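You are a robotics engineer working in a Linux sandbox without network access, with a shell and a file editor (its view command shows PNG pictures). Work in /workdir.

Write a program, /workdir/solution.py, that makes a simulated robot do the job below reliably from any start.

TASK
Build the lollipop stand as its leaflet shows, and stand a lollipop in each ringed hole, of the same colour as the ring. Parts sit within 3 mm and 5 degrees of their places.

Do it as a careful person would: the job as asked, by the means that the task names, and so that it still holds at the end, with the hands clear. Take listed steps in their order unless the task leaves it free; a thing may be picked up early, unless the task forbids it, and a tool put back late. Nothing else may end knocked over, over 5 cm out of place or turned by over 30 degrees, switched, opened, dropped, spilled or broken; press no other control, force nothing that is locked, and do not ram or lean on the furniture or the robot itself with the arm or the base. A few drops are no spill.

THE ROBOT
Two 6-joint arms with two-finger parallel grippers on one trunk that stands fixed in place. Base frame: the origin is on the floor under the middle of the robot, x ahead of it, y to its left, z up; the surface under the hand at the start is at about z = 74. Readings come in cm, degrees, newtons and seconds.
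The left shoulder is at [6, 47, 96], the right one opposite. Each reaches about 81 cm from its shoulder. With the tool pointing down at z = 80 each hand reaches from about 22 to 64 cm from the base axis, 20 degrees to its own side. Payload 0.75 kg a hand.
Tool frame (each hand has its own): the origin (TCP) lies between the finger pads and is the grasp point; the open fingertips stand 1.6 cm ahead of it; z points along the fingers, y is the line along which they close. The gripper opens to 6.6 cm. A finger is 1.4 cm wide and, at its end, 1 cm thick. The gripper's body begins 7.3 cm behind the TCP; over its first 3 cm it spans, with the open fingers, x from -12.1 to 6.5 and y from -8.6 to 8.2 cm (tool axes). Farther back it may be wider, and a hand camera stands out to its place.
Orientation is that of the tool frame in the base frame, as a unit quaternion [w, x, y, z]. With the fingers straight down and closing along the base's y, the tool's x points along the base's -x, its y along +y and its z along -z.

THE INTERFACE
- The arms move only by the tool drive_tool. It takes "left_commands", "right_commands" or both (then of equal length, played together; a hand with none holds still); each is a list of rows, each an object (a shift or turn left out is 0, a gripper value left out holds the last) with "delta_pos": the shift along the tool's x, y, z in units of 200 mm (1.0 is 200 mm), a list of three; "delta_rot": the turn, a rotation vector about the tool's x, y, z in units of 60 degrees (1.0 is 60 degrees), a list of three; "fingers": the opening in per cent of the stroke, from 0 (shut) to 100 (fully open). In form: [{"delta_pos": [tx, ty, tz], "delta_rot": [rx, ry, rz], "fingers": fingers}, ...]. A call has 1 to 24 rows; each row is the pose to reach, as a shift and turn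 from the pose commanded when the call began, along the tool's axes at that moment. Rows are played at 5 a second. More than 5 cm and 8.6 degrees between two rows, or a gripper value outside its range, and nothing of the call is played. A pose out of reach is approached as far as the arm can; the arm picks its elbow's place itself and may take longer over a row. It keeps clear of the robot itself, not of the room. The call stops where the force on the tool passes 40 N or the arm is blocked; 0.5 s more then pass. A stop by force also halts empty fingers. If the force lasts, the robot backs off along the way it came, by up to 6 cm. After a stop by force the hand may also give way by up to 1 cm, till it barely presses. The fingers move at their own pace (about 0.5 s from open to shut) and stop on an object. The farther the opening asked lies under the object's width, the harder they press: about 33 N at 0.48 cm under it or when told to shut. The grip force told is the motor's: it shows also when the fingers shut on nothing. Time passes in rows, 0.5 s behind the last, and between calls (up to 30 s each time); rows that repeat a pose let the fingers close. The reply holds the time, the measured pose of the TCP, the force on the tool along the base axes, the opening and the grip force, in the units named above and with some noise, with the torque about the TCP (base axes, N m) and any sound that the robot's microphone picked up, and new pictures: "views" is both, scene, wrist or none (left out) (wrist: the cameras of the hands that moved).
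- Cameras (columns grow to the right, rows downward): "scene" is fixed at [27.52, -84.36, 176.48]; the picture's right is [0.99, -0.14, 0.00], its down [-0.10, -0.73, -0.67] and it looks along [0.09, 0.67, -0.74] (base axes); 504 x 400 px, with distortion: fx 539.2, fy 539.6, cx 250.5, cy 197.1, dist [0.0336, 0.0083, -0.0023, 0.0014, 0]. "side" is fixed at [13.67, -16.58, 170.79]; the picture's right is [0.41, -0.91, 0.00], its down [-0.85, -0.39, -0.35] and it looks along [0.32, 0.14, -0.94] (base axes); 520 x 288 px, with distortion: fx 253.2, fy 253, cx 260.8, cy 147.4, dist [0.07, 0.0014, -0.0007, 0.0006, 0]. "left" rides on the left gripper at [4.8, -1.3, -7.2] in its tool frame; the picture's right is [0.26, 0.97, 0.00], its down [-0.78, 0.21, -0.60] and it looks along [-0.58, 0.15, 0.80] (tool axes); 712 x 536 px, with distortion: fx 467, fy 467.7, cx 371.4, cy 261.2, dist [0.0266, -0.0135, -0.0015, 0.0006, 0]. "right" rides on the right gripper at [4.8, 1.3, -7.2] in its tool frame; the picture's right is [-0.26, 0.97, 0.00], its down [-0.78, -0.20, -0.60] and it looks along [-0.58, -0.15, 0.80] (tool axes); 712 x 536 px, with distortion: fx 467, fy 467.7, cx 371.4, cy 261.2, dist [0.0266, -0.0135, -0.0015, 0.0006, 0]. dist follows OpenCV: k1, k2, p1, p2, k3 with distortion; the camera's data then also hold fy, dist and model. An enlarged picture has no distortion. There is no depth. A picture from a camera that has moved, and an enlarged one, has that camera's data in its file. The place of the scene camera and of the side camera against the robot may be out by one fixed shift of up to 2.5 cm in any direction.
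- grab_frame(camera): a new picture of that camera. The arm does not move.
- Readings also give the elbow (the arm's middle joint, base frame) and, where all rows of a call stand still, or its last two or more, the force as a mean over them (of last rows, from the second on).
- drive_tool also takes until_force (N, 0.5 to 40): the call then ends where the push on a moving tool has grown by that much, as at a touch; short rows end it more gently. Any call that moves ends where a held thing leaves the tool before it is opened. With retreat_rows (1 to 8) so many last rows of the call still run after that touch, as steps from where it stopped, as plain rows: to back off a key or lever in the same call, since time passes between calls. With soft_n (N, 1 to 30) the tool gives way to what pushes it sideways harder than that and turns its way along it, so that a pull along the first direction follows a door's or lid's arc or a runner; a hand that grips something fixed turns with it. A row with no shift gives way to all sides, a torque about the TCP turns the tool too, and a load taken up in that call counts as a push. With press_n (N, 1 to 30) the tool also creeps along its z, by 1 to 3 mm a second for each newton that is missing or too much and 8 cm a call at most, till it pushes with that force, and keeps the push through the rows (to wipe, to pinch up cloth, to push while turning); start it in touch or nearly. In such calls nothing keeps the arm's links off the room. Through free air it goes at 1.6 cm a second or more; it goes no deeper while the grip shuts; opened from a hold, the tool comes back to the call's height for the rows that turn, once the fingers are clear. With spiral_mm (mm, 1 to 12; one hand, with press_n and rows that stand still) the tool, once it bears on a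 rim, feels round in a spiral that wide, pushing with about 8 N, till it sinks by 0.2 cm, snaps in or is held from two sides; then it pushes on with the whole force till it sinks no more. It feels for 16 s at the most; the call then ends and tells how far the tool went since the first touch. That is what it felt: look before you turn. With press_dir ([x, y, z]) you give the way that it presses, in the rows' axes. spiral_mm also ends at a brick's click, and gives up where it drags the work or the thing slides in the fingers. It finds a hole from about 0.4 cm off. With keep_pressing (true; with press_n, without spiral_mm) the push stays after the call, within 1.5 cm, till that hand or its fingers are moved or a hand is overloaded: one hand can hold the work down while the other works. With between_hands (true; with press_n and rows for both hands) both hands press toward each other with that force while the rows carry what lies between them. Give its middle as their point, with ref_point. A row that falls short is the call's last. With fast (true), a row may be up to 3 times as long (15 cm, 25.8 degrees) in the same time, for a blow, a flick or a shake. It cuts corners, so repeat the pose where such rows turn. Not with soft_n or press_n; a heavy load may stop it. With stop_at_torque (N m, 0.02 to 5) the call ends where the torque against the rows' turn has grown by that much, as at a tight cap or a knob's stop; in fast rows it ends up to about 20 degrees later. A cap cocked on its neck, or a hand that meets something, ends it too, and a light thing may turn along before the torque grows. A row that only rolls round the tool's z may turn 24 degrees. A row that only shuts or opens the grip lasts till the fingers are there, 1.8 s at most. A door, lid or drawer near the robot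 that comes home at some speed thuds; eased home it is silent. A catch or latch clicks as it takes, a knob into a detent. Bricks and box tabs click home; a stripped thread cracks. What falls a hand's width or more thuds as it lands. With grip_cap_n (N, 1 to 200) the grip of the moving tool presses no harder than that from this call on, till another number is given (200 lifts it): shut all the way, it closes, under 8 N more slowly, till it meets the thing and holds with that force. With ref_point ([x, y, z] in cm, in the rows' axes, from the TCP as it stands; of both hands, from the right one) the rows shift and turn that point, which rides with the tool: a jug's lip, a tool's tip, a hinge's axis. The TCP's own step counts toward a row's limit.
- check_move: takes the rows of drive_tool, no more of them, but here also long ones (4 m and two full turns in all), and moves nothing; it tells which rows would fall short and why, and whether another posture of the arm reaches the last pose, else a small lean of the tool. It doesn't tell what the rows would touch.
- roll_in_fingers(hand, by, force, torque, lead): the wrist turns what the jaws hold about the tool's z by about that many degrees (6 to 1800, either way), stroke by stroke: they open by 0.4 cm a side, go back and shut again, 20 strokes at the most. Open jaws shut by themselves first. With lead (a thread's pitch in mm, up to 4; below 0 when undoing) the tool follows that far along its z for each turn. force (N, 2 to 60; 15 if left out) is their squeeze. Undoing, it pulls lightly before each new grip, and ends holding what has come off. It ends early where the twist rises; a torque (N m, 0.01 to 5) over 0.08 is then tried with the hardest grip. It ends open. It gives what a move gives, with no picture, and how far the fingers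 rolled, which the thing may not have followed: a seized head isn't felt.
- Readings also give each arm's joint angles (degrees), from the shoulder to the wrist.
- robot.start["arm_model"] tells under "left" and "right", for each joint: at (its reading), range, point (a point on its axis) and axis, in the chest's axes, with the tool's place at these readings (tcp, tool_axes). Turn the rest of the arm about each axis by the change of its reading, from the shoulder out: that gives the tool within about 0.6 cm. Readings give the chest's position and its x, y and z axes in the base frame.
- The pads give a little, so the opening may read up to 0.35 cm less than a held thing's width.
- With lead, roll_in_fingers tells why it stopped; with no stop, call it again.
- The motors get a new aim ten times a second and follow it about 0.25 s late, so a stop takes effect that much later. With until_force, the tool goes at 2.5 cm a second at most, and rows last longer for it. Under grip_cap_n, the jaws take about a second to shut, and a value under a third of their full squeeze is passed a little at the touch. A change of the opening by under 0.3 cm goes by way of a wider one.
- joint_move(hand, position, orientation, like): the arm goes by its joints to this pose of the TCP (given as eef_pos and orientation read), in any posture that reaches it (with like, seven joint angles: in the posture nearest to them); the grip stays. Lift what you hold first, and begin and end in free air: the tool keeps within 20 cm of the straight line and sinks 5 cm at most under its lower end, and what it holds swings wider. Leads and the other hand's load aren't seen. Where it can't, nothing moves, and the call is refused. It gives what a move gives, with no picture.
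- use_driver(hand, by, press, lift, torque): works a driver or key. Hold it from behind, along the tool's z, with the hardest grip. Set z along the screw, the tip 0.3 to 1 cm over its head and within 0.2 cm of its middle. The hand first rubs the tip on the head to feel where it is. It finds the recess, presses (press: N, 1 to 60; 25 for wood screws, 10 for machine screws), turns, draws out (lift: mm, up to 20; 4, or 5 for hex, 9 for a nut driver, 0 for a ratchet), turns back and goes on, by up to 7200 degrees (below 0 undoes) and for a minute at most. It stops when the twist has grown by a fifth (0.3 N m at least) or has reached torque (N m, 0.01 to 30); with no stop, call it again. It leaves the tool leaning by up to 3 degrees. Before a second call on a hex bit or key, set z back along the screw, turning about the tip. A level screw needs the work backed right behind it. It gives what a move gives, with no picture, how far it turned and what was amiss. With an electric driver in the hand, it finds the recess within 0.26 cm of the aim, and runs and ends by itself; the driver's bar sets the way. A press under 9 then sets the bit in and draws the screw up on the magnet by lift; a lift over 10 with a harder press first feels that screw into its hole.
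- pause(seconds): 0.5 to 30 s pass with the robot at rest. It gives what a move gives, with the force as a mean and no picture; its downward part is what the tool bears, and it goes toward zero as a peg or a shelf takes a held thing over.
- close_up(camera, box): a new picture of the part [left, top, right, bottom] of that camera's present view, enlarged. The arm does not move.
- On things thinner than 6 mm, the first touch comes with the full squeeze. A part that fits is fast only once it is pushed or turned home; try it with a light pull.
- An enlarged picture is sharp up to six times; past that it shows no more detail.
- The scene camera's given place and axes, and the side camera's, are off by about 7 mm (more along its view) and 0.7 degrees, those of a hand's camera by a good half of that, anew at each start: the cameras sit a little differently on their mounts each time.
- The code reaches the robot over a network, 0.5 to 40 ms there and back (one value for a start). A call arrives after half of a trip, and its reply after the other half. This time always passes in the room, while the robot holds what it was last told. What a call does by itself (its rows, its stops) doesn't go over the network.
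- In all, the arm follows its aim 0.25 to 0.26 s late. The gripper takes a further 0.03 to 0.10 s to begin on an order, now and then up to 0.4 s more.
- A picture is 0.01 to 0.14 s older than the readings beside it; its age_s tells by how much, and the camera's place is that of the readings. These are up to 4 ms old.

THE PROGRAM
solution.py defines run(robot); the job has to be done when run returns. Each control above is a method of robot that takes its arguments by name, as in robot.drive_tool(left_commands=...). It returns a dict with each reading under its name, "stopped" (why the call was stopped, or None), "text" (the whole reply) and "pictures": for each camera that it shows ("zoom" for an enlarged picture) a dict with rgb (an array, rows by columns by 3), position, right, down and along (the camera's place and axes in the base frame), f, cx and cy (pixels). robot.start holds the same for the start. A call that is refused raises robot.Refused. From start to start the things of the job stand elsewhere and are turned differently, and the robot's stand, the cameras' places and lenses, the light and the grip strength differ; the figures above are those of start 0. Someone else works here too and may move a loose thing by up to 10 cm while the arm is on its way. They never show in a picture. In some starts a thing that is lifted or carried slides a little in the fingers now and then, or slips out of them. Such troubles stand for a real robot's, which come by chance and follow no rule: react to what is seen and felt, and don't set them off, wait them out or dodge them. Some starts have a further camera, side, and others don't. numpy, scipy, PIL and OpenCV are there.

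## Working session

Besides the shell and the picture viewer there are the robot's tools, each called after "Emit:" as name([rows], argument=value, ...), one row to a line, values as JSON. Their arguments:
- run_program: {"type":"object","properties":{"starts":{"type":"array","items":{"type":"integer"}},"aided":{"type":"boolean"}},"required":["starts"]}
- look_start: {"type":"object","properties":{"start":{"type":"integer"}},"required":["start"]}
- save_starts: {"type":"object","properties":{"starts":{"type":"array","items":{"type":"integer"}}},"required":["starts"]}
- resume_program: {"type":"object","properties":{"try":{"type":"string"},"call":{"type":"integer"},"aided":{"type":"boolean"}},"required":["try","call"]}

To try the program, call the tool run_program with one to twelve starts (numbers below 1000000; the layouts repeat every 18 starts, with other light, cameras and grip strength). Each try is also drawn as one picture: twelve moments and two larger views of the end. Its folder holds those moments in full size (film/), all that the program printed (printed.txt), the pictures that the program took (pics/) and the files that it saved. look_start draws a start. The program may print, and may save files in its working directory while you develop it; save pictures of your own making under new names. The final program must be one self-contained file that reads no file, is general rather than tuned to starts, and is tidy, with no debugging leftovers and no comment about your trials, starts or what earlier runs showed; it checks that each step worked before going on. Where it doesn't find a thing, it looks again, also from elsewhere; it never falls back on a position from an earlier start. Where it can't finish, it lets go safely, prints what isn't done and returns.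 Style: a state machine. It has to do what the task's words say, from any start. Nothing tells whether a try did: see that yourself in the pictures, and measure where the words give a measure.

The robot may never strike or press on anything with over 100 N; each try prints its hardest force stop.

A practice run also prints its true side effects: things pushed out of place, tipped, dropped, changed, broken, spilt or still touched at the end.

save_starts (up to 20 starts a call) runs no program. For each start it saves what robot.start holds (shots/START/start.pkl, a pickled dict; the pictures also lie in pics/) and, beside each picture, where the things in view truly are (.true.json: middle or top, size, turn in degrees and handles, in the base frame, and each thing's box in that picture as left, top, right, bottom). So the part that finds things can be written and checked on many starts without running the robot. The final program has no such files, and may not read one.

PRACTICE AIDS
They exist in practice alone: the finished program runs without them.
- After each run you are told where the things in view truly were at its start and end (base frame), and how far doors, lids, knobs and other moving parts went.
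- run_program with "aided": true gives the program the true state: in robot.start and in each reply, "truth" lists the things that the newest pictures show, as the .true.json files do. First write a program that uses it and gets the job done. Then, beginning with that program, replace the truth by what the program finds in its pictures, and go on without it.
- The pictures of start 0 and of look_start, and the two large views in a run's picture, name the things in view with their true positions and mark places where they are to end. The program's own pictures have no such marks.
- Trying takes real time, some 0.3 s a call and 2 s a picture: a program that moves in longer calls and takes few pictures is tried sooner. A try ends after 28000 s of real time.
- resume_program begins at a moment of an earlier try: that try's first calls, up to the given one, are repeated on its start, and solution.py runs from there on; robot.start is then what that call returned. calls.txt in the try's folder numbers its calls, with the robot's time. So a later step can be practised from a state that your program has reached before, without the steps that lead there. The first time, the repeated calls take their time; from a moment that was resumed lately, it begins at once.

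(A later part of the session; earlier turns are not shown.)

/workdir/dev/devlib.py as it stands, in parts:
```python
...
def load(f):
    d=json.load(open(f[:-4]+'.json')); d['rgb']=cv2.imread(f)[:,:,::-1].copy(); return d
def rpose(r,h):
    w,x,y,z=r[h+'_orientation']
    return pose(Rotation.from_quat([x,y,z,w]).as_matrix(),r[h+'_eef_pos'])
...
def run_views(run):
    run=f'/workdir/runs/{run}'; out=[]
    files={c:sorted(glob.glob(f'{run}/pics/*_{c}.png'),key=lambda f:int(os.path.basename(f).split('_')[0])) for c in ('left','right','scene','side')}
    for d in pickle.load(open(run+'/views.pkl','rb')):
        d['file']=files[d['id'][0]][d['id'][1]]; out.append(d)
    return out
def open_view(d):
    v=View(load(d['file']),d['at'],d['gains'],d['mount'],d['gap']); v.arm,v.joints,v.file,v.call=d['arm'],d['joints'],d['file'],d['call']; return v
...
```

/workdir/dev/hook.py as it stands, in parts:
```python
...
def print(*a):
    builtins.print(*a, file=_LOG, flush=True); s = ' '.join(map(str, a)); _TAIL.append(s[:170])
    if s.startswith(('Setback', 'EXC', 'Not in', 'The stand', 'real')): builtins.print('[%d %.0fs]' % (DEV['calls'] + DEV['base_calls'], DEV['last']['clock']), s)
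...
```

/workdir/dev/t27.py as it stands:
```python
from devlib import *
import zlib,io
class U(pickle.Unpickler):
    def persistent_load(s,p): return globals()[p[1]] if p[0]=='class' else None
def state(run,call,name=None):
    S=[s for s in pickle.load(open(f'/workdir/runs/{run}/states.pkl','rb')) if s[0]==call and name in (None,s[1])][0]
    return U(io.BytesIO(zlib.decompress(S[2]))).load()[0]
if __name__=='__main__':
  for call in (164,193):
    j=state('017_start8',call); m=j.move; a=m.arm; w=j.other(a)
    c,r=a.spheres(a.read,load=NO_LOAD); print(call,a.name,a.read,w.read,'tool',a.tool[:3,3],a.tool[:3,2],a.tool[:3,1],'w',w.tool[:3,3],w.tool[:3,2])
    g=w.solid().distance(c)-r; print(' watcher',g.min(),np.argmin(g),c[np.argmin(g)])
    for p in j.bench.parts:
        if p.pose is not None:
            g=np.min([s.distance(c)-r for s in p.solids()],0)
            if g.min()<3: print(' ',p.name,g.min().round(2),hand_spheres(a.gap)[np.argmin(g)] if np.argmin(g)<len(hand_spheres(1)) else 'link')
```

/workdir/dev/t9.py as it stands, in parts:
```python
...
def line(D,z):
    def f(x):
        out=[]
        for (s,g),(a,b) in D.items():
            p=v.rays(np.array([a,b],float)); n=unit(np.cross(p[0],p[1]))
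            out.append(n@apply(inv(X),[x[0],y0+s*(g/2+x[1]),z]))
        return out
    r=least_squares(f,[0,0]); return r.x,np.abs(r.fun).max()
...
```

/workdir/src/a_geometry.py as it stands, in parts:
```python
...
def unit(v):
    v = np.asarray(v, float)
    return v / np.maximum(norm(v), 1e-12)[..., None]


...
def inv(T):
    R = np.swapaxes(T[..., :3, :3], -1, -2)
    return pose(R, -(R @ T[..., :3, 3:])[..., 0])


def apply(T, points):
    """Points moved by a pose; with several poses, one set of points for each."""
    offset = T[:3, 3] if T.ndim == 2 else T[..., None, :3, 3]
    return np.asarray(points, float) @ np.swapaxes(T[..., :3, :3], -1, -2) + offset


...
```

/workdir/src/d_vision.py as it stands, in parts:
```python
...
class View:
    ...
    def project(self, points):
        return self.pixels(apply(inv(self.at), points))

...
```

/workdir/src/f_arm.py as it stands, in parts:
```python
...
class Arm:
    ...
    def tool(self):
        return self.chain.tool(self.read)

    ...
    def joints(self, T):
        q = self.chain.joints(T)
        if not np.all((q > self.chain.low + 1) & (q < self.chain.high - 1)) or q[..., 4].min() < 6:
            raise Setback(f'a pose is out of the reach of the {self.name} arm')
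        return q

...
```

```bash
cd /workdir/dev; cat > t51.py <<'E'
from t27 import *
ims=[]
for run in ('020_start37','020_start44','020_start52'):
    V=run_views(run); LOG=pickle.load(open(f'/workdir/runs/{run}/log.pkl','rb')); S=pickle.load(open(f'/workdir/runs/{run}/states.pkl','rb'))
    j=state(run,S[-1][0],S[-1][1]); A={a.name:a for a in j.arms}
    for d in V:
        if d['call']<50 or not d['arm']: continue
        r=LOG[d['call']-1][3]; o=A['left' if d['arm']=='right' else 'right']
        if o.name+'_eef_pos' not in r: continue
        T=o.chain.tool(o.nominal.joints(rpose(r,o.name))); v=open_view(d); c=apply(T,(5.2,0,-7.8)); uv=v.project(c)
        if not (90<uv[0]<620 and 90<uv[1]<450 and apply(inv(v.at),c)[2]>5): continue
        side=abs(unit(v.at[:3,3]-c)@T[:3,1])
        im=cv2.resize(np.clip((v.rgb/255)**0.6*255,0,255).astype(np.uint8)[:,:,::-1],None,fx=2,fy=2,interpolation=cv2.INTER_CUBIC)
        for y in (-1.4,1.4):
            c=apply(T,(5.2,y,-7.8)); cv2.circle(im,tuple((2*v.project(c)).astype(int)),int(2*467*2.7/apply(inv(v.at),c)[2]),(0,255,0),1)
        cv2.circle(im,tuple((2*v.project((T@o.camera)[:3,3])).astype(int)),3,(0,0,255),-1)
        for ax in (0,2): cv2.line(im,tuple((2*v.project(apply(T,(0,0,-7.3)))).astype(int)),tuple((2*v.project(apply(T,(0,0,-7.3))+T[:3,ax]*(6.5 if ax==0 else 7.3))).astype(int)),(0,255,255),1)
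        u=(2*uv).astype(int); im=cv2.copyMakeBorder(im,300,300,300,300,cv2.BORDER_CONSTANT)[u[1]:u[1]+600,u[0]:u[0]+600]; ims.append((side,im))
ims=[i for s,i in sorted(ims,key=lambda x:-x[0])][:6]; print(len(ims)); ims+=[0*ims[0]]*(6-len(ims))
cv2.imwrite('/workdir/v/m.png',np.vstack([np.hstack(ims[:3]),np.hstack(ims[3:])]))
E
rm -f ../v/m.png; python3 t51.py
```

```text
6
```

View /workdir/v/m.png

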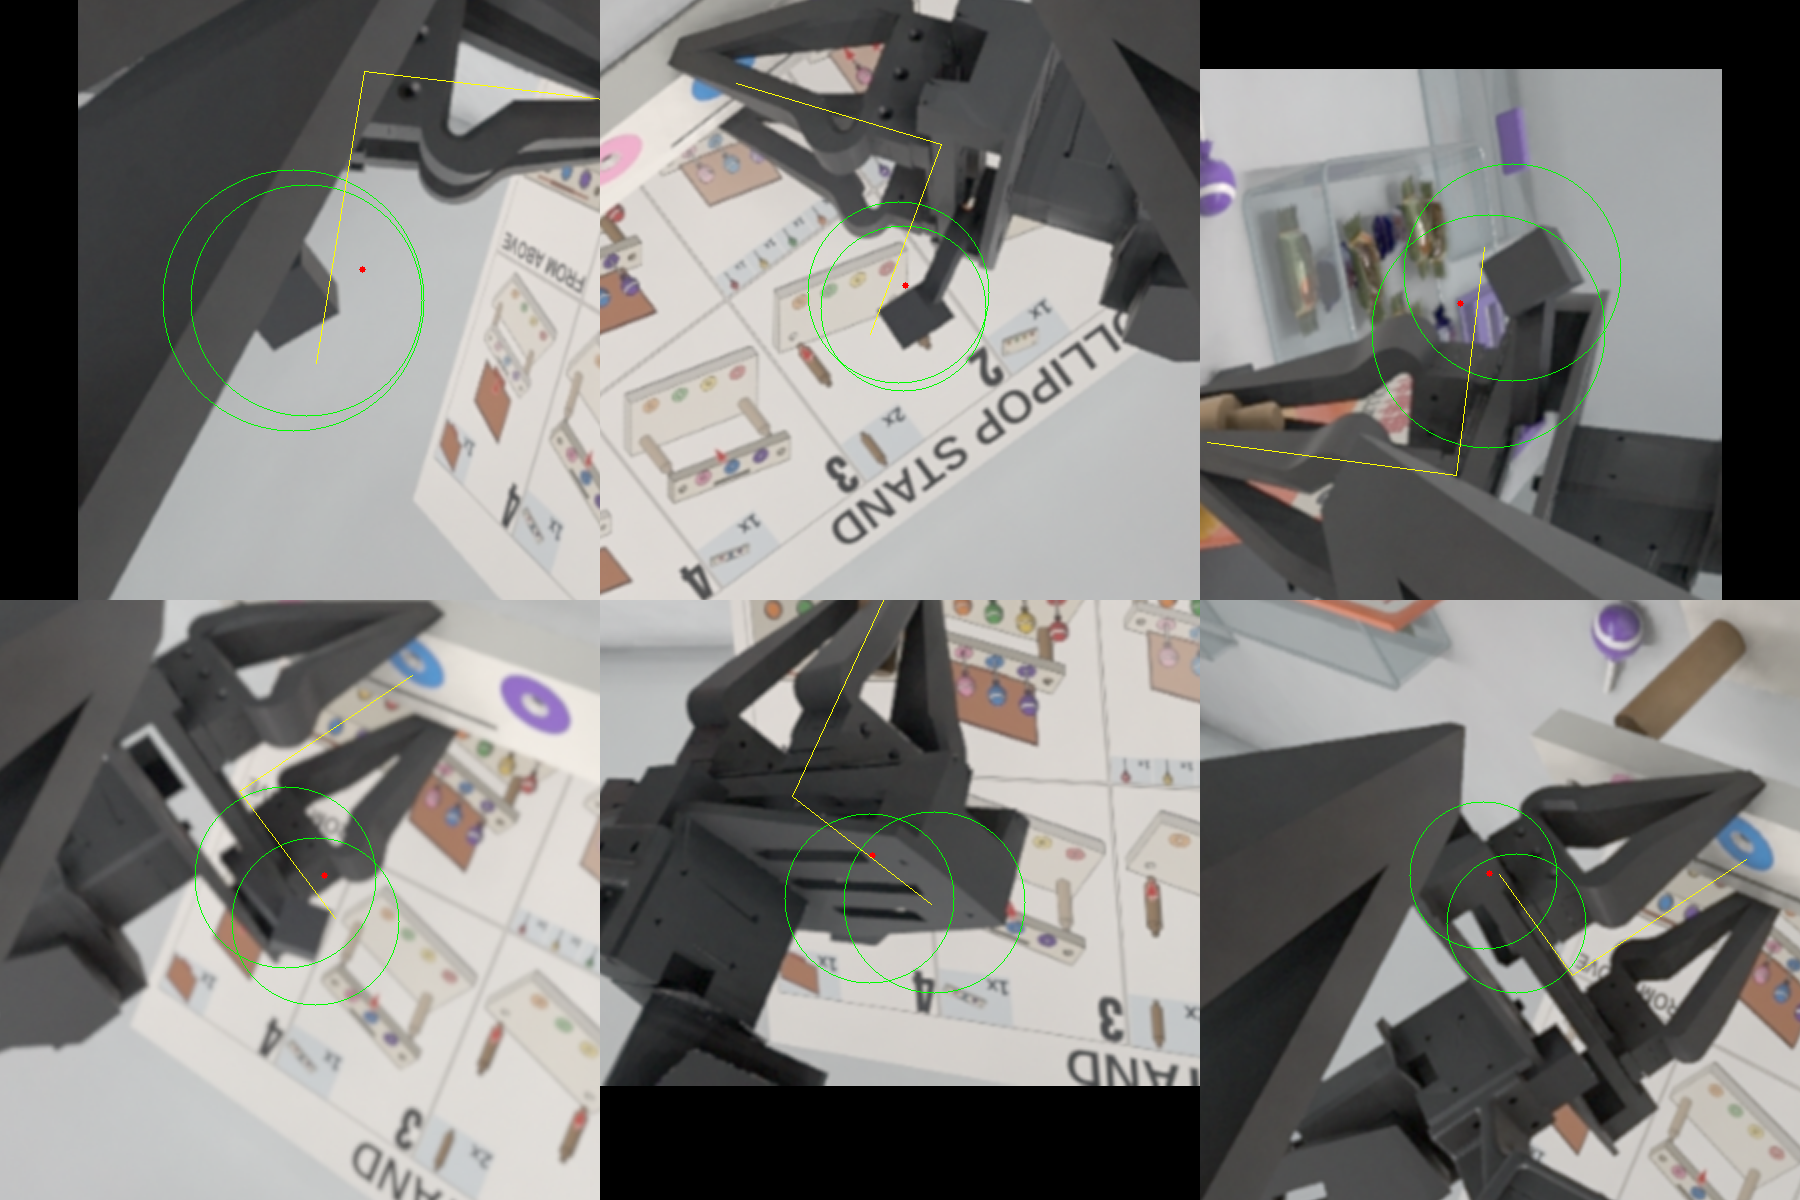

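```bash
cd /workdir; wc -l src/*.py; ls dev; cat src/c_solids.py
```

```text
   132 src/a_geometry.py
    48 src/b_chain.py
    69 src/c_solids.py
   259 src/d_vision.py
   293 src/e_parts.py
   263 src/f_arm.py
   246 src/g_finding.py
   346 src/h_plan.py
   490 src/k_job.py
  2146 total
_resume.py
bench0.pkl
bench1.pkl
bench10.pkl
bench11.pkl
bench12.pkl
bench13.pkl
bench16.pkl
bench17.pkl
bench2.pkl
bench3.pkl
bench4.pkl
bench5.pkl
bench6.pkl
bench7.pkl
bench8.pkl
bench9.pkl
build.sh
cal.pkl
cam.py
common.py
devlib.py
e1.pkl
e1.py
e2.pkl
e2.py
e3.py
e4.py
e5.py
e6.py
fix1.py
fv.py
hook.py
kin.py
map_010_start0.pkl
map_010_start10.pkl
map_011_start1.pkl
map_011_start13.pkl
map_011_start17.pkl
map_011_start2.pkl
map_011_start3.pkl
map_011_start4.pkl
map_011_start6.pkl
map_011_start7.pkl
mont.py
resume.py
src_old1
stop1.py
stop2.py
stop_survey.py
sub.py
t1.py
t10.py
t11.py
t12.py
t13.py
t14.py
t15.py
t16.py
t17.py
t18.py
t19.py
t2.py
t20.py
t21.py
t22.py
t23.py
t24.py
t25.py
t26.py
t27.py
t28.py
t29.py
t3.py
t30.py
t31.py
t32.py
t33.py
t34.py
t35.py
t36.py
t37.py
t38.py
t39.py
t4.py
t40.py
t41.py
t42.py
t43.py
t44.py
t45.py
t46.py
t47.py
t48.py
t49.py
t5.py
t50.py
t51.py
t6.py
t7.py
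t8.py
t9.py
world.py


# ---------------------------------------------------------------- keeping clear

@dataclass
class Solid:
    """A box with rounded edges: all points within `radius` of the box of these half sizes."""
    frame: np.ndarray
    half: tuple
    radius: float = 0.0

    def distance(self, points):
        return norm(np.maximum(np.abs(apply(inv(self.frame), points)) - self.half, 0)) - self.radius


@dataclass
class Cloud:
    """A solid made of spheres."""
    centres: np.ndarray
    radii: np.ndarray

    def distance(self, points):
        return np.min(cdist(points, self.centres) - self.radii, 1)


class Relief:
    """The marked half-centimetre cells of a level grid, raised to a height."""

    def __init__(self, frame, mask, height):
        self.frame, self.height = frame, height
        self.gaps = np.clip(cv2.distanceTransform(np.uint8(~mask), cv2.DIST_L2, 5) / 2 - 0.25, 0, 50)

    def distance(self, points):
        x, y, z = np.moveaxis(apply(inv(self.frame), points), -1, 0)
        row, column = (np.clip(np.rint(2 * v), 0, n - 1).astype(int) for v, n in zip((y, x), self.gaps.shape))
        return np.hypot(self.gaps[row, column], np.maximum(z - self.height, 0))


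def block(frame, xs, ys, zs, radius=0.0):
    low, high = np.array([xs, ys, zs], float).T
    return Solid(frame @ pose(p=(low + high) / 2), (high - low) / 2, radius)


def clearance(centres, radii, solids):
    """The least gap between sets of spheres (..., n, 3) and the solids."""
    points = centres.reshape(-1, 3)
    gaps = np.full(len(points), 50.0)
    for solid in solids:
        gaps = np.minimum(gaps, solid.distance(points))
    return np.min(gaps.reshape(centres.shape[:-1]) - radii, -1)


def is_in_sight(eyes, points, solids):
    """For each eye and point, whether the line of sight is free of the solids."""
    ways = unit(eyes[:, None] - points)[:, :, None]
    distances = np.geomspace(0.7, 18, 16)
    return clearance(points[:, None] + ways * distances[:, None], 0.08 * distances, solids) > 0


def hand_spheres(gap):
    """Spheres (x, y, z, radius) that fill a gripper in its tool frame."""
    finger = ((1.1, 0.25, 0.5), (0.3, 0.6, 0.55), (-0.7, 0.8, 0.7), (-1.9, 1.05, 0.9), (-3.3, 1.35, 1.15),
              (-5.0, 1.75, 1.35), (-6.6, 1.75, 1.35))
    pairs = list(itertools.product((-1, 1), repeat=2))
    spheres = [(sx * x, sy * (gap / 2 + r), z, r) for z, x, r in finger for sx, sy in pairs]
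    spheres += [(sx * 1.5, sy * y, -8.8, 2.7) for y in (1.2, 3.6, 5.4, 7.0) for sx, sy in pairs]
    spheres += [(x, y, z, 2.9) for x, z in ((-10.3, -10.6), (-8.0, -11.5), (-5.5, -12.0)) for y in (-1.3, 1.3)]
    spheres += [(5.2, -1.4, -7.8, 2.7), (5.2, 1.4, -7.8, 2.7), (-1.2, 0, -13, 4.6), (0, 0, -17, 4), (0, 0, -21, 4)]
    return np.array(spheres)
```

```bash
cd /workdir; cat src/h_plan.py
```

```text
# ---------------------------------------------------------------- planning

WORLD = np.eye(4)
ROBOT_BODY = block(WORLD, (-30, 18), (-60, 60), (0, 83.5))
DETOUR, NUDGE = 5.0, 4.0  # the costs of laying a part down on the way, and of rolling it aside


def table_top(height):
    return block(WORLD, (10, 120), (-100, 100), (0, TABLE + height))


@dataclass(eq=False)
class Seat:
    """A place on a board, the points where the part goes in, the parts that may go there, and the one that is there."""
    name: str
    board: Board
    place: np.ndarray
    mouths: list
    takers: list
    part: Part = None

    def entries(self):
        return apply(self.board.pose, self.mouths)

    def offsets(self, at, home):
        """How far a part is from its home, at each point where it goes in."""
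        return apply(at @ inv(home), self.entries()) - self.entries()

    def sight(self, at, views):
        """The pose of a part that is thought to be in the seat, or None if the views don't show it there."""
        part, mouth = self.takers[0], inv(at) @ pose(p=self.entries().mean(0))
        fit = fit_outline(part.outline, views, at, doubt(2, (0.1, 0.1, 0.5), mouth), (22, 14, 9, 6, 4))
        return fit.pose if part.is_seen(fit) else None


@dataclass
class Take:
    """The ways in which an arm can take a part by a hold: the part's poses in the tool, and their costs."""
    arm: Arm
    part: Part
    hold: Hold
    helds: np.ndarray
    costs: np.ndarray

    def only(self, rows):
        return Take(self.arm, self.part, self.hold, self.helds[rows], self.costs[rows])


@dataclass(order=True)
class Move:
    """An arm takes a part, held at a pose in its tool, to a goal: into a seat or, without one, onto the table.

    With a sweep the fingers stay open, and push the part by moving that far along their closing line.
    """
    cost: float
    arm: Arm = field(default=None, compare=False)
    part: Part = field(default=None, compare=False)
    hold: Hold = field(default=None, compare=False)
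    held: np.ndarray = field(default=None, compare=False)
    goal: np.ndarray = field(default=None, compare=False)
    seat: Seat = field(default=None, compare=False)
    sweep: float = 0.0


NO_MOVE = Move(np.inf)


def is_above_table(tools, gap):
    spheres = hand_spheres(gap)
    return np.min(apply(tools, spheres[:, :3])[..., 2] - spheres[:, 3], -1) > TABLE - 0.3


class Bench:
    """What is known of the things on the table, and the choice of the next move."""

    def __init__(self, arms):
        self.arms = arms
        self.base, self.shelf, self.sign = base, shelf, sign = Base('base'), Shelf('shelf'), Sign('sign')
        self.posts = [Post('post'), Post('post')]
        lollipops = {colour: Lollipop(colour) for colour in (*shelf.rings, *base.rings, 'brown')}
        self.lollipops = list(lollipops.values())
        self.parts = [base, shelf, sign, *self.posts, *self.lollipops]
        pins = [(*xy, 2 * Post.half + Post.pin) for xy in base.holes]
        slot = [(shelf.slot[0], y, 0) for y in (-Sign.half_tab, Sign.half_tab)]
        self.steps = [
            [Seat('post', base, shift(*xy, Post.half), [(*xy, 0)], self.posts) for xy in base.holes],
            [Seat('shelf', base, shift(base.holes[0][0], 0, 2 * Post.half + shelf.size[2]), pins, [shelf])],
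            [Seat('sign', shelf, shift(*shelf.slot, Sign.tab - Sign.depth), slot, [sign])],
            *([Seat(lollipops[colour].name, board, shift(*xy, Lollipop.length - Lollipop.depth), [(*xy, 0)],
                    [lollipops[colour]]) for colour, xy in board.rings.items()] for board in (shelf, base))]
        self.seats = [seat for step in self.steps for seat in step]
        self.table, self.clutter, self.marked = None, [], None
        self.within_reach, self.failures = set(), []

    def is_loose(self, part):
        return part is not self.base and all(seat.part is not part for seat in self.seats)

    def is_at_hand(self, part):
        return part.pose is not None and self.is_loose(part)

    def filled(self):
        return sum(seat.part is not None for seat in self.seats)

    def missing(self):
        return [part for part in self.parts if part.pose is None]

    def home(self, seat):
        """Where a seat's part is to be, also while the shelf is not yet up."""
        if self.is_loose(seat.board):
            return self.home(self.steps[1][0]) @ seat.place
        return seat.board.pose @ seat.place

    def move_stand(self, board, seen):
        """Shifts the base and all that is built on it over the table, so that a board comes to where it was seen."""
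        turn = rz(heading(seen[:3, 0]) - heading(board.pose[:3, 0]))
        change = pose(turn, (seen[:3, 3] - turn @ board.pose[:3, 3]) * [1, 1, 0])
        for part in self.parts:
            if not self.is_loose(part):
                part.pose = change @ part.pose
        return change

    def find_parts(self, views):
        """Maps the table and finds all that is loose on it, but for a part that is known to be half in its seat."""
        self.table, self.clutter, self.within_reach = TableMap(self.base.pose, views), [], set()
        for part in self.parts:
            if self.is_loose(part) and not self.is_at_a_seat(part):
                part.pose = None

        def is_free(point):
            return clearance(point[None], 0, self.things()) > 0.3
        for part in self.missing():
            if part is self.shelf:
                fits = filter(None, (find_board(part, view, TABLE + part.size[2]) for view in views))
                part.pose = max(fits, key=Fit.matched, default=NOT_FOUND).pose
            elif part is self.sign:
                part.pose = find_sign(part, self.table).pose
            else:
                part.pose = (find_post if part in self.posts else find_lollipop)(part, self.table, is_free).pose
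        self.clutter, self.marked = self.table.clutter(self.things())

    def is_home(self, seat, at):
        """Whether a part with this pose sits in its seat."""
        if at is None:
            return False
        home = self.home(seat) @ seat.part.turns
        home = home[np.argmin(norm(rotvec((inv(home) @ at)[:, :3, :3])))]
        offsets = seat.offsets(at, home)
        dev_print('     home?', seat.name, offsets.ravel(), angle_between(at[:3, 2], home[:3, 2]))
        return (angle_between(at[:3, 2], home[:3, 2]) < 6 and norm(offsets[:, :2]).max() < 0.4
                and offsets[:, 2].max() < 0.4)

    def check_seats(self, views):
        """Checks the filled seats that bear nothing else; those that are not in order count as empty again."""
        filled = [seat for seat in self.seats if seat.part]
        bearing = self.posts * (not self.is_loose(self.shelf)) + [seat.board for seat in filled]
        for seat in filled:
            if seat.part not in bearing:
                at = seat.sight(seat.part.pose, views)
                if not self.is_home(seat, at):
                    seat.part.pose, seat.part = at, None

    def is_at_a_seat(self, part):
        return part.pose is not None and any(norm(part.pose[:3, 3] - self.home(seat)[:3, 3]) < 2
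                                             for seat in self.seats if part in seat.takers)

    def solids(self, *without, filled=()):
        return [ROBOT_BODY, table_top(-0.4), *self.things(*without, filled=filled)]

    def things(self, *without, filled=()):
        """All that is on the table, but for some parts, and as if some more seats were filled."""
        coming = [seat for seat in filled if seat.part is None]
        gone = [*without, *(part for seat in coming for part in seat.takers if self.is_loose(part))]
        solids = [s for part in self.parts if part.pose is not None and part not in gone for s in part.solids()]
        return self.clutter + solids + [s for seat in coming for s in seat.takers[0].solids(self.home(seat))]

    def takes(self, part, at, hold, solids, for_seat=False):
        """How each arm can take a part at a pose by a hold."""
        helds = part.grips(at, hold)
        lean = angle_between(helds[:, 2, :3] @ at[:3, :3].T, -UP)
        costs = hold.cost + (part.grip_cost(helds) if for_seat else (lean / 40) ** 2)
        near = [solid for solid in solids if solid.distance(at[None, :3, 3])[0] < 12]
        tools, tips, body = at @ inv(helds), hand_spheres(hold.opening)[:12], part.spheres()
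        settled = apply(tools @ part.settled(helds, hold), body[:, :3])
        least = min(clearance(apply(at, body[:, :3]), body[:, 3], near), 0) - 0.3
        usable = (np.isfinite(costs) & (clearance(apply(tools, tips[:, :3]), tips[:, 3], near) > 0.1)
                  & (clearance(settled, body[:, 3], near) > least))
        for arm in self.arms:
            take = Take(arm, part, hold, helds[usable], costs[usable])
            take.costs += self.mishaps(take) + arm.access(tools[usable], solids + part.solids(at), hold.opening)
            if np.isfinite(take.costs).any():
                yield take.only(np.isfinite(take.costs))

    def mishaps(self, take):
        """An extra cost for the grips that are like one that has failed."""
        return sum(1.5 * (norm(to_twist(inv(failed.held) @ take.helds) / [8, 8, 8, 1, 1, 1]) < 1.5)
                   for failed in self.failures if failed.part is take.part and failed.arm is take.arm and len(take.helds))

    def taking_cost(self, part, at, holds, solids):
        return min((take.costs.min() for hold in holds for take in self.takes(part, at, hold, solids)), default=np.inf)

    def setting(self, take, seat, solids):
        """The best of these ways to hold a part, for bringing it into its seat."""
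        order = np.argsort(take.costs)
        kinds = np.round(np.column_stack([12 * take.helds[order, :3, 2], take.helds[order, :3, 3]]))
        if isinstance(take.part, Rod):
            take = take.only(order[np.unique(kinds, axis=0, return_index=True)[1]])
        goals = self.home(seat) @ take.part.turns
        costs = take.costs[:, None] + np.zeros(len(goals))
        cost, (i, j) = take.arm.cheapest(shift(z=take.part.drop) @ goals @ inv(take.helds)[:, None], costs,
                                         solids + take.part.solids(goals[0]), take.hold.release)
        return Move(cost, take.arm, take.part, take.hold, take.helds[i], goals[j], seat)

    def laying(self, take, spots, spot_costs):
        """The best of these ways to hold a part, for laying it down on one of the spots."""
        part, helds = take.part, take.part.settled(take.helds, take.hold)
        tools = shift(z=TABLE) @ part.resting @ part.turns @ inv(helds)[:, None]
        tilts = np.abs(tools[..., 2, 1]) + (tools[..., 2, 2] > -0.3)
        pairs = np.arange(len(tools)), np.argmin(tilts, 1)
        rows = np.flatnonzero((tilts[pairs] < 0.1) & is_above_table(tools[pairs], take.hold.release))
        rows = rows[np.argsort(take.costs[rows])[:60]]
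        if not len(rows) or not len(spots):
            return NO_MOVE
        goals = spots[:, None] @ part.turns[pairs[1][rows]]
        cost, (i, j) = take.arm.cheapest(goals @ inv(helds[rows]), spot_costs[:, None] + take.costs[rows],
                                         self.solids(part), take.hold.release)
        return Move(cost + DETOUR, take.arm, part, take.hold, take.helds[rows[j]], goals[i, j])

    def letting_go(self, move):
        """The move that brings a held part, turned as it is, just above a bare place on the table."""
        arm, part = move.arm, move.part
        centres, radii = arm.spheres(arm.read)
        points = self.table.points[6:-6:4, 6:-6:4].reshape(-1, 3)
        points = points[clearance(points[:, None], 0, self.things(part) + [self.marked]) > 5]
        tools = pose(arm.tool[:3, :3], points + (arm.tool[2, 3] - np.min(centres[:, 2] - radii)) * UP)
        cost, (i,) = arm.cheapest(tools, norm(points - arm.tool[:3, 3]) / 40, self.solids(part), move.hold.release)
        return Move(cost, arm, part, move.hold, move.held, tools[i] @ move.held)

    def spots(self, part):
        """Poses in which a part could lie on bare table, and what the lack of room around each costs."""
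        points = self.table.points[6:-6:5, 6:-6:5].reshape(-1, 1, 3)
        spots = (pose(rz(np.arange(0, 360, 20)), points) @ part.resting).reshape(-1, 4, 4)
        spheres = part.spheres()
        centres = apply(spots, spheres[:, :3])
        room = clearance(centres, spheres[:, 3], self.things(part) + [self.marked])
        good = (room > 1.5) & self.table.covers(centres, 2).all(1)
        away = norm(spots[good, :2, 3] - self.base.pose[:2, 3]) / 40
        return spots[good], np.clip(4 - room[good], 0, 4) ** 2 / 8 + away ** 2

    def onward(self, part, seat, spots, solids):
        """For each spot, the cost of taking a part from there into its seat."""
        rest, hold = shift(z=TABLE) @ part.resting, part.holds[0]
        helds = part.grips(rest, hold)
        costs = np.where(is_above_table(rest @ inv(helds), hold.opening), part.grip_cost(helds), np.inf)
        best = np.full(len(spots), np.inf)
        for arm in self.arms:
            take = Take(arm, part, hold, helds, costs)
            for move in sorted(self.setting(take.only([i]), seat, solids) for i in np.argsort(costs)[:12])[:3]:
                if move < NO_MOVE:
                    best = np.minimum(best, move.cost + arm.access(spots @ inv(move.held), solids, hold.opening))
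        return best

    def direct(self, part, seat):
        """The best move of a part straight into its seat."""
        solids = self.solids(part)
        return min((self.setting(take, seat, solids) for hold in part.holds if hold.for_seat
                    for take in self.takes(part, part.pose, hold, solids, True)), default=NO_MOVE)

    def staged(self, part, seat, filled=()):
        """The best move that lays a part where it can be taken well for its seat, once some more seats are filled."""
        best = NO_MOVE
        if part.resting is not None:
            spots, costs = self.spots(part)
            costs += self.onward(part, seat, spots, self.solids(part, filled=filled))
            spots, costs = spots[np.isfinite(costs)], costs[np.isfinite(costs)]
            for hold in part.holds:
                if len(spots) and DETOUR + costs.min() + hold.cost + 1 < best.cost:
                    takes = self.takes(part, part.pose, hold, self.solids(part))
                    best = min([best, *(self.laying(take, spots, costs) for take in takes)])
        return best

    def nudge(self, lollipop):
        """The best sweep of the open fingertips across a lollipop's head that rolls it to where it can be taken."""
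        hold, head, solids, body = lollipop.straddle, lollipop.pose[:3, 3], self.solids(lollipop), lollipop.spheres()
        lean, flip, height = grid(np.arange(-42, 43, 6), (1, -1), (0.3, 0.8))
        least = min(clearance(apply(lollipop.pose, body[:, :3]), body[:, 3], solids), 0.3) - 0.2
        moves = []
        for azimuth, sweep in itertools.product(range(0, 360, 15), (1.5, 2.3, 3.5)):
            way = rz(azimuth)[:, 0]
            goal = lollipop.rolled((sweep - 0.5) * way)
            if clearance(apply(goal, body[:, :3]), body[:, 3], solids) > least:
                R = tool_axes(azimuth - 90 * flip, lean, 180)
                lift = height + 0.5 + 0.25 * np.abs(R[:, 2, 0])
                tools = pose(R, head + lift[:, None] * UP - 1.1 * R[:, :, 2])
                for arm in self.arms:
                    costs = (arm.access(tools, solids + lollipop.solids(), hold.opening) + height + sweep / 4
                             + arm.access(pose(p=sweep * way) @ tools, solids, hold.opening) + (lean / 40) ** 2)
                    tool = tools[np.argmin(costs)]
                    moves.append(Move(costs.min() / 2, arm, lollipop, hold, inv(tool) @ lollipop.pose, goal,
                                      sweep=sweep * (way @ tool[:3, 1])))
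        for move in moves:
            move.cost += 3 * max(2 - clearance(move.goal[None, :3, 3], lollipop.radius, self.things(lollipop)), 0)
        moves = [move for move in sorted(moves)[:12] if move < NO_MOVE]
        for move in moves:
            move.cost += NUDGE + min(self.taking_cost(lollipop, move.goal, lollipop.holds[:4], solids), 15)
        return min(moves, default=NO_MOVE)

    def best(self, part, seat):
        move = self.direct(part, seat)
        return move if move.cost < DETOUR else min(move, self.staged(part, seat))

    def clearing(self, stand):
        """A move that lays out a lollipop which would be hard to take once the stand is up, if there is one."""
        stuck = []
        for seat in self.seats:
            part = seat.takers[0]
            if part in self.lollipops and self.is_at_hand(part) and part not in self.within_reach:
                solids = self.solids(part, filled=stand)
                if not self.is_behind(part) and self.taking_cost(part, part.pose, part.holds[:1], solids) < 1.5:
                    self.within_reach.add(part)
                    continue
                move = self.staged(part, seat, stand)
                if move < NO_MOVE:
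                    return move
                stuck.append(part)
        return min(map(self.nudge, stuck), default=NO_MOVE)

    def next_move(self):
        """The next move in the leaflet's order."""
        empty = [seat for seat in self.seats if seat.part is None]
        stand = [seat for seat in empty if seat.takers[0] not in self.lollipops]
        step = next(step for step in self.steps if empty[0] in step)

        def moves():
            if stand:
                yield self.clearing(stand)
            for seat in filter(empty.__contains__, step):
                yield min((self.best(part, seat) for part in seat.takers if self.is_at_hand(part)), default=NO_MOVE)
            yield from (self.nudge(part) for seat in step for part in seat.takers
                        if part in self.lollipops and self.is_at_hand(part))
        return next((move for move in moves() if move < NO_MOVE), NO_MOVE)

    def is_behind(self, part):
        x, y, _ = apply(inv(self.base.pose), part.pose[:3, 3])
        return x > 0 and abs(y) < Base.size[1] / 2 + 5
```

```bash
cd /workdir; sed -n 1,260p src/k_job.py
```

```text
# ---------------------------------------------------------------- the job

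MOST_EFFORT, MOST_LOOKS, MOST_TRIES = 40, 3, 4
SLIDING = (0, 0, 1), (0.3, 0.3, 0)  # how far the stand may have turned and slid on the table
SURVEY = ((-13, 5), (-13, 18), (-12, 32), (1, 34), (12, 34), (22, 30), (11, 18), (12, 5))


def spread_out(postures, costs, count, taken):
    """Picks postures that are at ease and differ as much as they can, in a short order."""
    scale = np.array([25, 15, 20, 50, 25, 90])
    chosen = []
    for _ in range(count):
        distance = np.min([norm((postures - q) / scale) for q in [taken, *chosen]], 0)
        chosen.append(postures[np.argmax(distance - costs)])
    ordered = [taken]
    while chosen:
        ordered.append(chosen.pop(np.argmin([np.abs(q - ordered[-1]).max() for q in chosen])))
    return ordered[1:]


class Job:
    """The state machine: each state is a method that returns the next one, or raises a Setback."""

    def __init__(self, robot):
        self.arms = [Arm(robot, 'right'), Arm(robot, 'left')]
        self.arms[1].other, self.arms[0].other = self.arms
        self.bench = Bench(self.arms)
        self.base = self.bench.base
        self.chance = np.random.default_rng(0)
        self.is_calibrated = False
        self.views, self.looks = [], 0
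        self.move, self.aim, self.postures, self.tries = None, None, [], 0

    def work(self, state):
        """Runs the states. It gives up after too many moves and setbacks without a further seat filled."""
        effort, most_filled = 0, 0
        while state and effort < MOST_EFFORT:
            try:
                state = state()
            except Setback as setback:
                print(f'Setback: {setback}.')
                state = self.recover
            effort += (state == self.choose) + 3 * (state == self.recover)
            if state == self.choose and self.bench.filled() > most_filled:
                effort, most_filled = 0, self.bench.filled()
        self.finish()

    # -- getting about and looking

    def obstacles(self, arm):
        """What the arm must keep clear of. Until the table is mapped, it counts as covered with tall things."""
        solids = [arm.other.solid()]
        if self.base.pose is None:
            return solids + [ROBOT_BODY, table_top(16), block(WORLD, (50, 120), (-100, 100), (0, TABLE + 30))]
        if self.bench.table is None:
            solids += [block(self.base.pose, (14, 60), (-100, 100), (-3, 26)), table_top(14.5)]
        return solids + self.bench.solids()

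    def park(self, arm):
        goal = arm.chain.joints(pose(tool_axes(0, 30, 0), (38, arm.side * 50, TABLE + 32)))
        goal[3:] = 0, 60, np.clip(arm.read[5], -120, 120)
        if np.abs(goal - arm.read)[:3].max() > 8:
            arm.travel(goal, self.obstacles(arm))

    def sight_postures(self, arm, target, distances, leans, rolls=(0, 180), steepest=50):
        poses = np.concatenate([arm.viewpoints(target, d, leans, rolls) for d in distances])
        slant = angle_between((poses @ arm.camera)[:, :3, 3] - target, UP)
        q, strain, room = arm.rate(poses, self.obstacles(arm) + [table_top(14.5)])
        good = (room > 2) & (slant < steepest)
        return q[good], strain[good], slant[good]

    def look_at(self, arm, target, slant=0):
        """A view of a point from about this far off the vertical, or None if the arm can't get one."""
        q, strain, slants = self.sight_postures(arm, target, (34, 40, 46), np.arange(-15, 76, 10))
        if not len(q):
            return None
        costs = strain + np.abs(slants - slant) / 25 + np.abs(q - arm.read).max(1) / 120
        arm.travel(q[np.argmin(costs)], self.obstacles(arm), FULL_GAP, look=True)
        return arm.view()

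    def look_around(self, arm):
        """Looks at each part of the table on the arm's side; each further round goes to other viewpoints."""
        for x, y in SURVEY:
            target = apply(self.base.pose, (x, arm.side * y, -Base.size[2]))
            around = target + [(0, 0, 0), (5, 0, 0), (-5, 0, 0), (0, 5, 0), (0, -5, 0)]
            if np.min(sum(view.shows(around, 45) for view in self.views)) < 3 + 2 * self.looks:
                aside = self.chance.uniform(-4, 4, 3) * [1, 1, 0] * bool(self.looks)
                self.views += filter(None, [self.look_at(arm, target + aside, 15 * self.looks)])

    def look_at_stand(self, arm):
        """Two views of the stand, from which its place is brought up to date."""
        targets = apply(self.base.pose, [(-3, 0, 4), (-3, 8 * arm.side, 4)])
        views = list(filter(None, [self.look_at(arm, target, slant) for target, slant in zip(targets, (40, 25))]))
        fits = [fit for view in views for fit in [find_board(self.base, view, self.base.pose[2, 3])] if fit]
        if not fits:
            raise Setback('the base is not where it was')
        self.bench.move_stand(self.base, max(fits, key=Fit.matched).pose)
        fit = fit_outline(self.base.outline, views, self.base.pose, doubt(0.01, 0.01) + doubt(*SLIDING), (12, 8, 4, 3))
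        self.bench.move_stand(self.base, fit.pose)
        return views

    def look_closely(self):
        """A view of the part to be taken, from near its grip and with the tool turned as for the grip."""
        arm, part = self.move.arm, self.move.part
        shifts = np.stack(grid((0, -3, 3, 6), (0, -5, 5), (-APPROACH, -8, -11)), -1)
        poses = part.pose @ inv(self.move.held) @ pose(p=shifts)
        q, strain, room = arm.rate(poses, self.obstacles(arm), FULL_GAP)
        sizes = np.zeros(len(poses))
        for i in np.flatnonzero(room > 1):
            camera = inv(poses[i] @ arm.camera) @ part.pose
            points = np.vstack([edge.points for edge in part.outline(inv(camera)[:3, 3])])
            pixels = arm.lens.pixels(apply(camera, points))[arm.pictures(poses[i], apply(part.pose, points))]
            if len(pixels):
                sizes[i] = math.sqrt(cv2.contourArea(cv2.convexHull(np.float32(pixels)))) * camera[2, 3]
        best = np.argmax(sizes / (sizes.max() + 1) - 0.02 * norm(shifts) - 0.1 * np.minimum(strain, 5))
        if sizes[best]:
            arm.travel(q[best], self.obstacles(arm), FULL_GAP, look=True)
        else:
            arm.travel(arm.joints(poses[0]), self.obstacles(arm), self.move.hold.opening, look=True)
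        return arm.view()

    # -- states: getting to know the table

    def find_base(self):
        def views():
            yield from (arm.view() for arm in self.arms)
            for x, y in ((45, 0), (45, -20), (45, 20), (32, 0), (58, 0)):
                arm = self.arms[y > 0]
                self.park(arm.other)
                yield self.look_at(arm, np.array([x, y, TABLE]), self.chance.uniform(0, 30))
        for view in filter(None, views()):
            fit = find_board(self.base, view, TABLE + Base.size[2])
            if fit:
                self.base.pose = levelled(fit.pose)
                return self.calibrate_arms
        raise Setback('the base is not to be seen')

    def calibrate_arms(self):
        """Each camera views the base from many postures, which tells how far its arm's readings are out."""
        self.views, sightings = [], []
        for arm in self.arms:
            self.park(arm.other)
            middle = apply(self.base.pose, (-1.5, 0, 0))
            q, strain, _ = self.sight_postures(arm, middle, (24, 30), np.arange(-10, 71, 10), range(-135, 181, 45), 40)
            for goal in spread_out(q, 0.7 * strain, 8, arm.read) if len(q) else ():
                arm.travel(goal, self.obstacles(arm), look=True)
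                view = arm.view()
                self.views.append(view)
                fit = find_board(self.base, view, self.base.pose[2, 3])
                if fit:
                    sightings.append((view, Fit(view.local(fit.pose), fit.information, fit.counts)))
            if sum(view.arm == arm.name for view, _ in sightings) < 4:
                raise Setback(f'the {arm.name} camera has too few views of the base')
            self.base.pose, misfits = calibrate(self.arms, sightings, self.base.pose)
            dev_print(arm.name, misfits, arm.errors, self.base.pose[:3, 3], heading(self.base.pose[:3, 0]))
            if np.median(misfits) > 3:
                raise Setback(f'the views of the {arm.name} camera disagree')
            for view in self.views:
                viewer = self.arms[view.arm == 'left']
                view.at = viewer.chain.tool(view.joints) @ viewer.camera
            self.look_around(arm)
        self.is_calibrated = True
        return self.find_parts

    def survey(self):
        for arm in self.arms:
            self.park(arm.other)
            if not self.views:
                self.views = self.look_at_stand(arm)
                self.bench.check_seats(self.views)
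            self.look_around(arm)
        return self.find_parts

    def find_parts(self):
        self.bench.find_parts(self.views)
        self.looks += 1
        if self.bench.missing() and self.looks < MOST_LOOKS:
            return self.survey
        self.views, self.looks = [], 0
        return self.choose

    # -- states: moving one part

    def choose(self):
        self.move, self.postures, self.tries = None, [], 0
        if self.bench.filled() == len(self.bench.seats):
            return self.inspect
        move = self.bench.next_move()
        if not move < NO_MOVE:
            raise Setback('no part that is next in turn can be reached')
        self.move = move
        return self.approach

    def approach(self):
        """Takes a close look at the part and brings the open fingers before it."""
        move = self.move
        arm, part, hinge = move.arm, move.part, pose(p=move.part.pose[:3, 3])
        self.park(arm.other)
        covariance = doubt((0.7, 0.7, 8), (0.4, 0.4, 0.1), inv(part.pose) @ hinge)
        fit = part.refit([self.look_closely()], part.pose, covariance, hinge)
        if not part.is_seen(fit):
            part.pose = None
            raise Setback(f'the {part.name} is not where it was')
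        part.pose, tool = fit.pose, fit.pose @ inv(move.held)
        if not np.isfinite(arm.access(tool[None], self.bench.solids(), move.hold.opening, -0.15)[0]):
            return self.choose
        arm.travel(arm.joints(tool @ shift(z=-APPROACH)), self.obstacles(arm), move.hold.opening)
        return self.nudge if move.sweep else self.grasp

    def close_in(self):
        arm, tool = self.move.arm, self.move.part.pose @ inv(self.move.held)
        for _ in range(3):
            arm.arrive(tool, -2.5 * tool[:3, 2])
            if norm(arm.tool[:3, 3] - tool[:3, 3]) < 0.2:
                break
        dev_print('     miss', arm.tool[:3, 3] - tool[:3, 3], 'F', DEV['last'][arm.name + '_wrist_force'])
        return tool

    def nudge(self):
        """Rolls a lollipop away from what it lies against."""
        arm, part, sweep = self.move.arm, self.move.part, self.move.sweep
        tool = self.close_in()
        arm.glide(tool @ shift(y=sweep))
        dev_print('     swept', inv(tool)[:3] @ arm.tool[:, 3], 'F', DEV['last'][arm.name + '_wrist_force'])
        part.pose = part.rolled(tool[:3, 1] * (sweep - math.copysign(0.5, sweep)))
        arm.slide(shift(z=LIFT) @ arm.tool)
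        return self.choose

    def grasp(self):
        move = self.move
        arm, part = move.arm, move.part
        self.close_in()
        arm.set_gap(0)
        dev_print('     gap', arm.gap)
        if not move.hold.is_filled(arm.gap):
            raise Setback(f'the fingers missed the {part.name}')
        part.pose = None
        self.carry_as(part.settled(move.held, move.hold))
        arm.slide(shift(z=LIFT) @ arm.tool, look=bool(move.seat))
        self.check_grip()
        if move.seat:
            self.measure_held(arm.view(), (2, 4, 2), (0.3, 0.1, 0.3))
        return self.carry

    def check_grip(self):
        if not self.move.hold.is_filled(self.move.arm.gap):
            raise Setback(f'the {self.move.part.name} has slipped out of the fingers')

    def carry_as(self, held):
        spheres = self.move.part.spheres()
        self.move.held = self.aim = held
        self.move.arm.load = np.column_stack([apply(held, spheres[:, :3]), spheres[:, 3]])

    def fit_held(self, views, turn, slide):
        """Finds the held part in the tool frame; it may have turned and slid between the fingers by about so much."""
        arm, part, held = self.move.arm, self.move.part, self.move.held
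        views = [view.in_frame(arm.tool) for view in views]
        self.check_grip()
```

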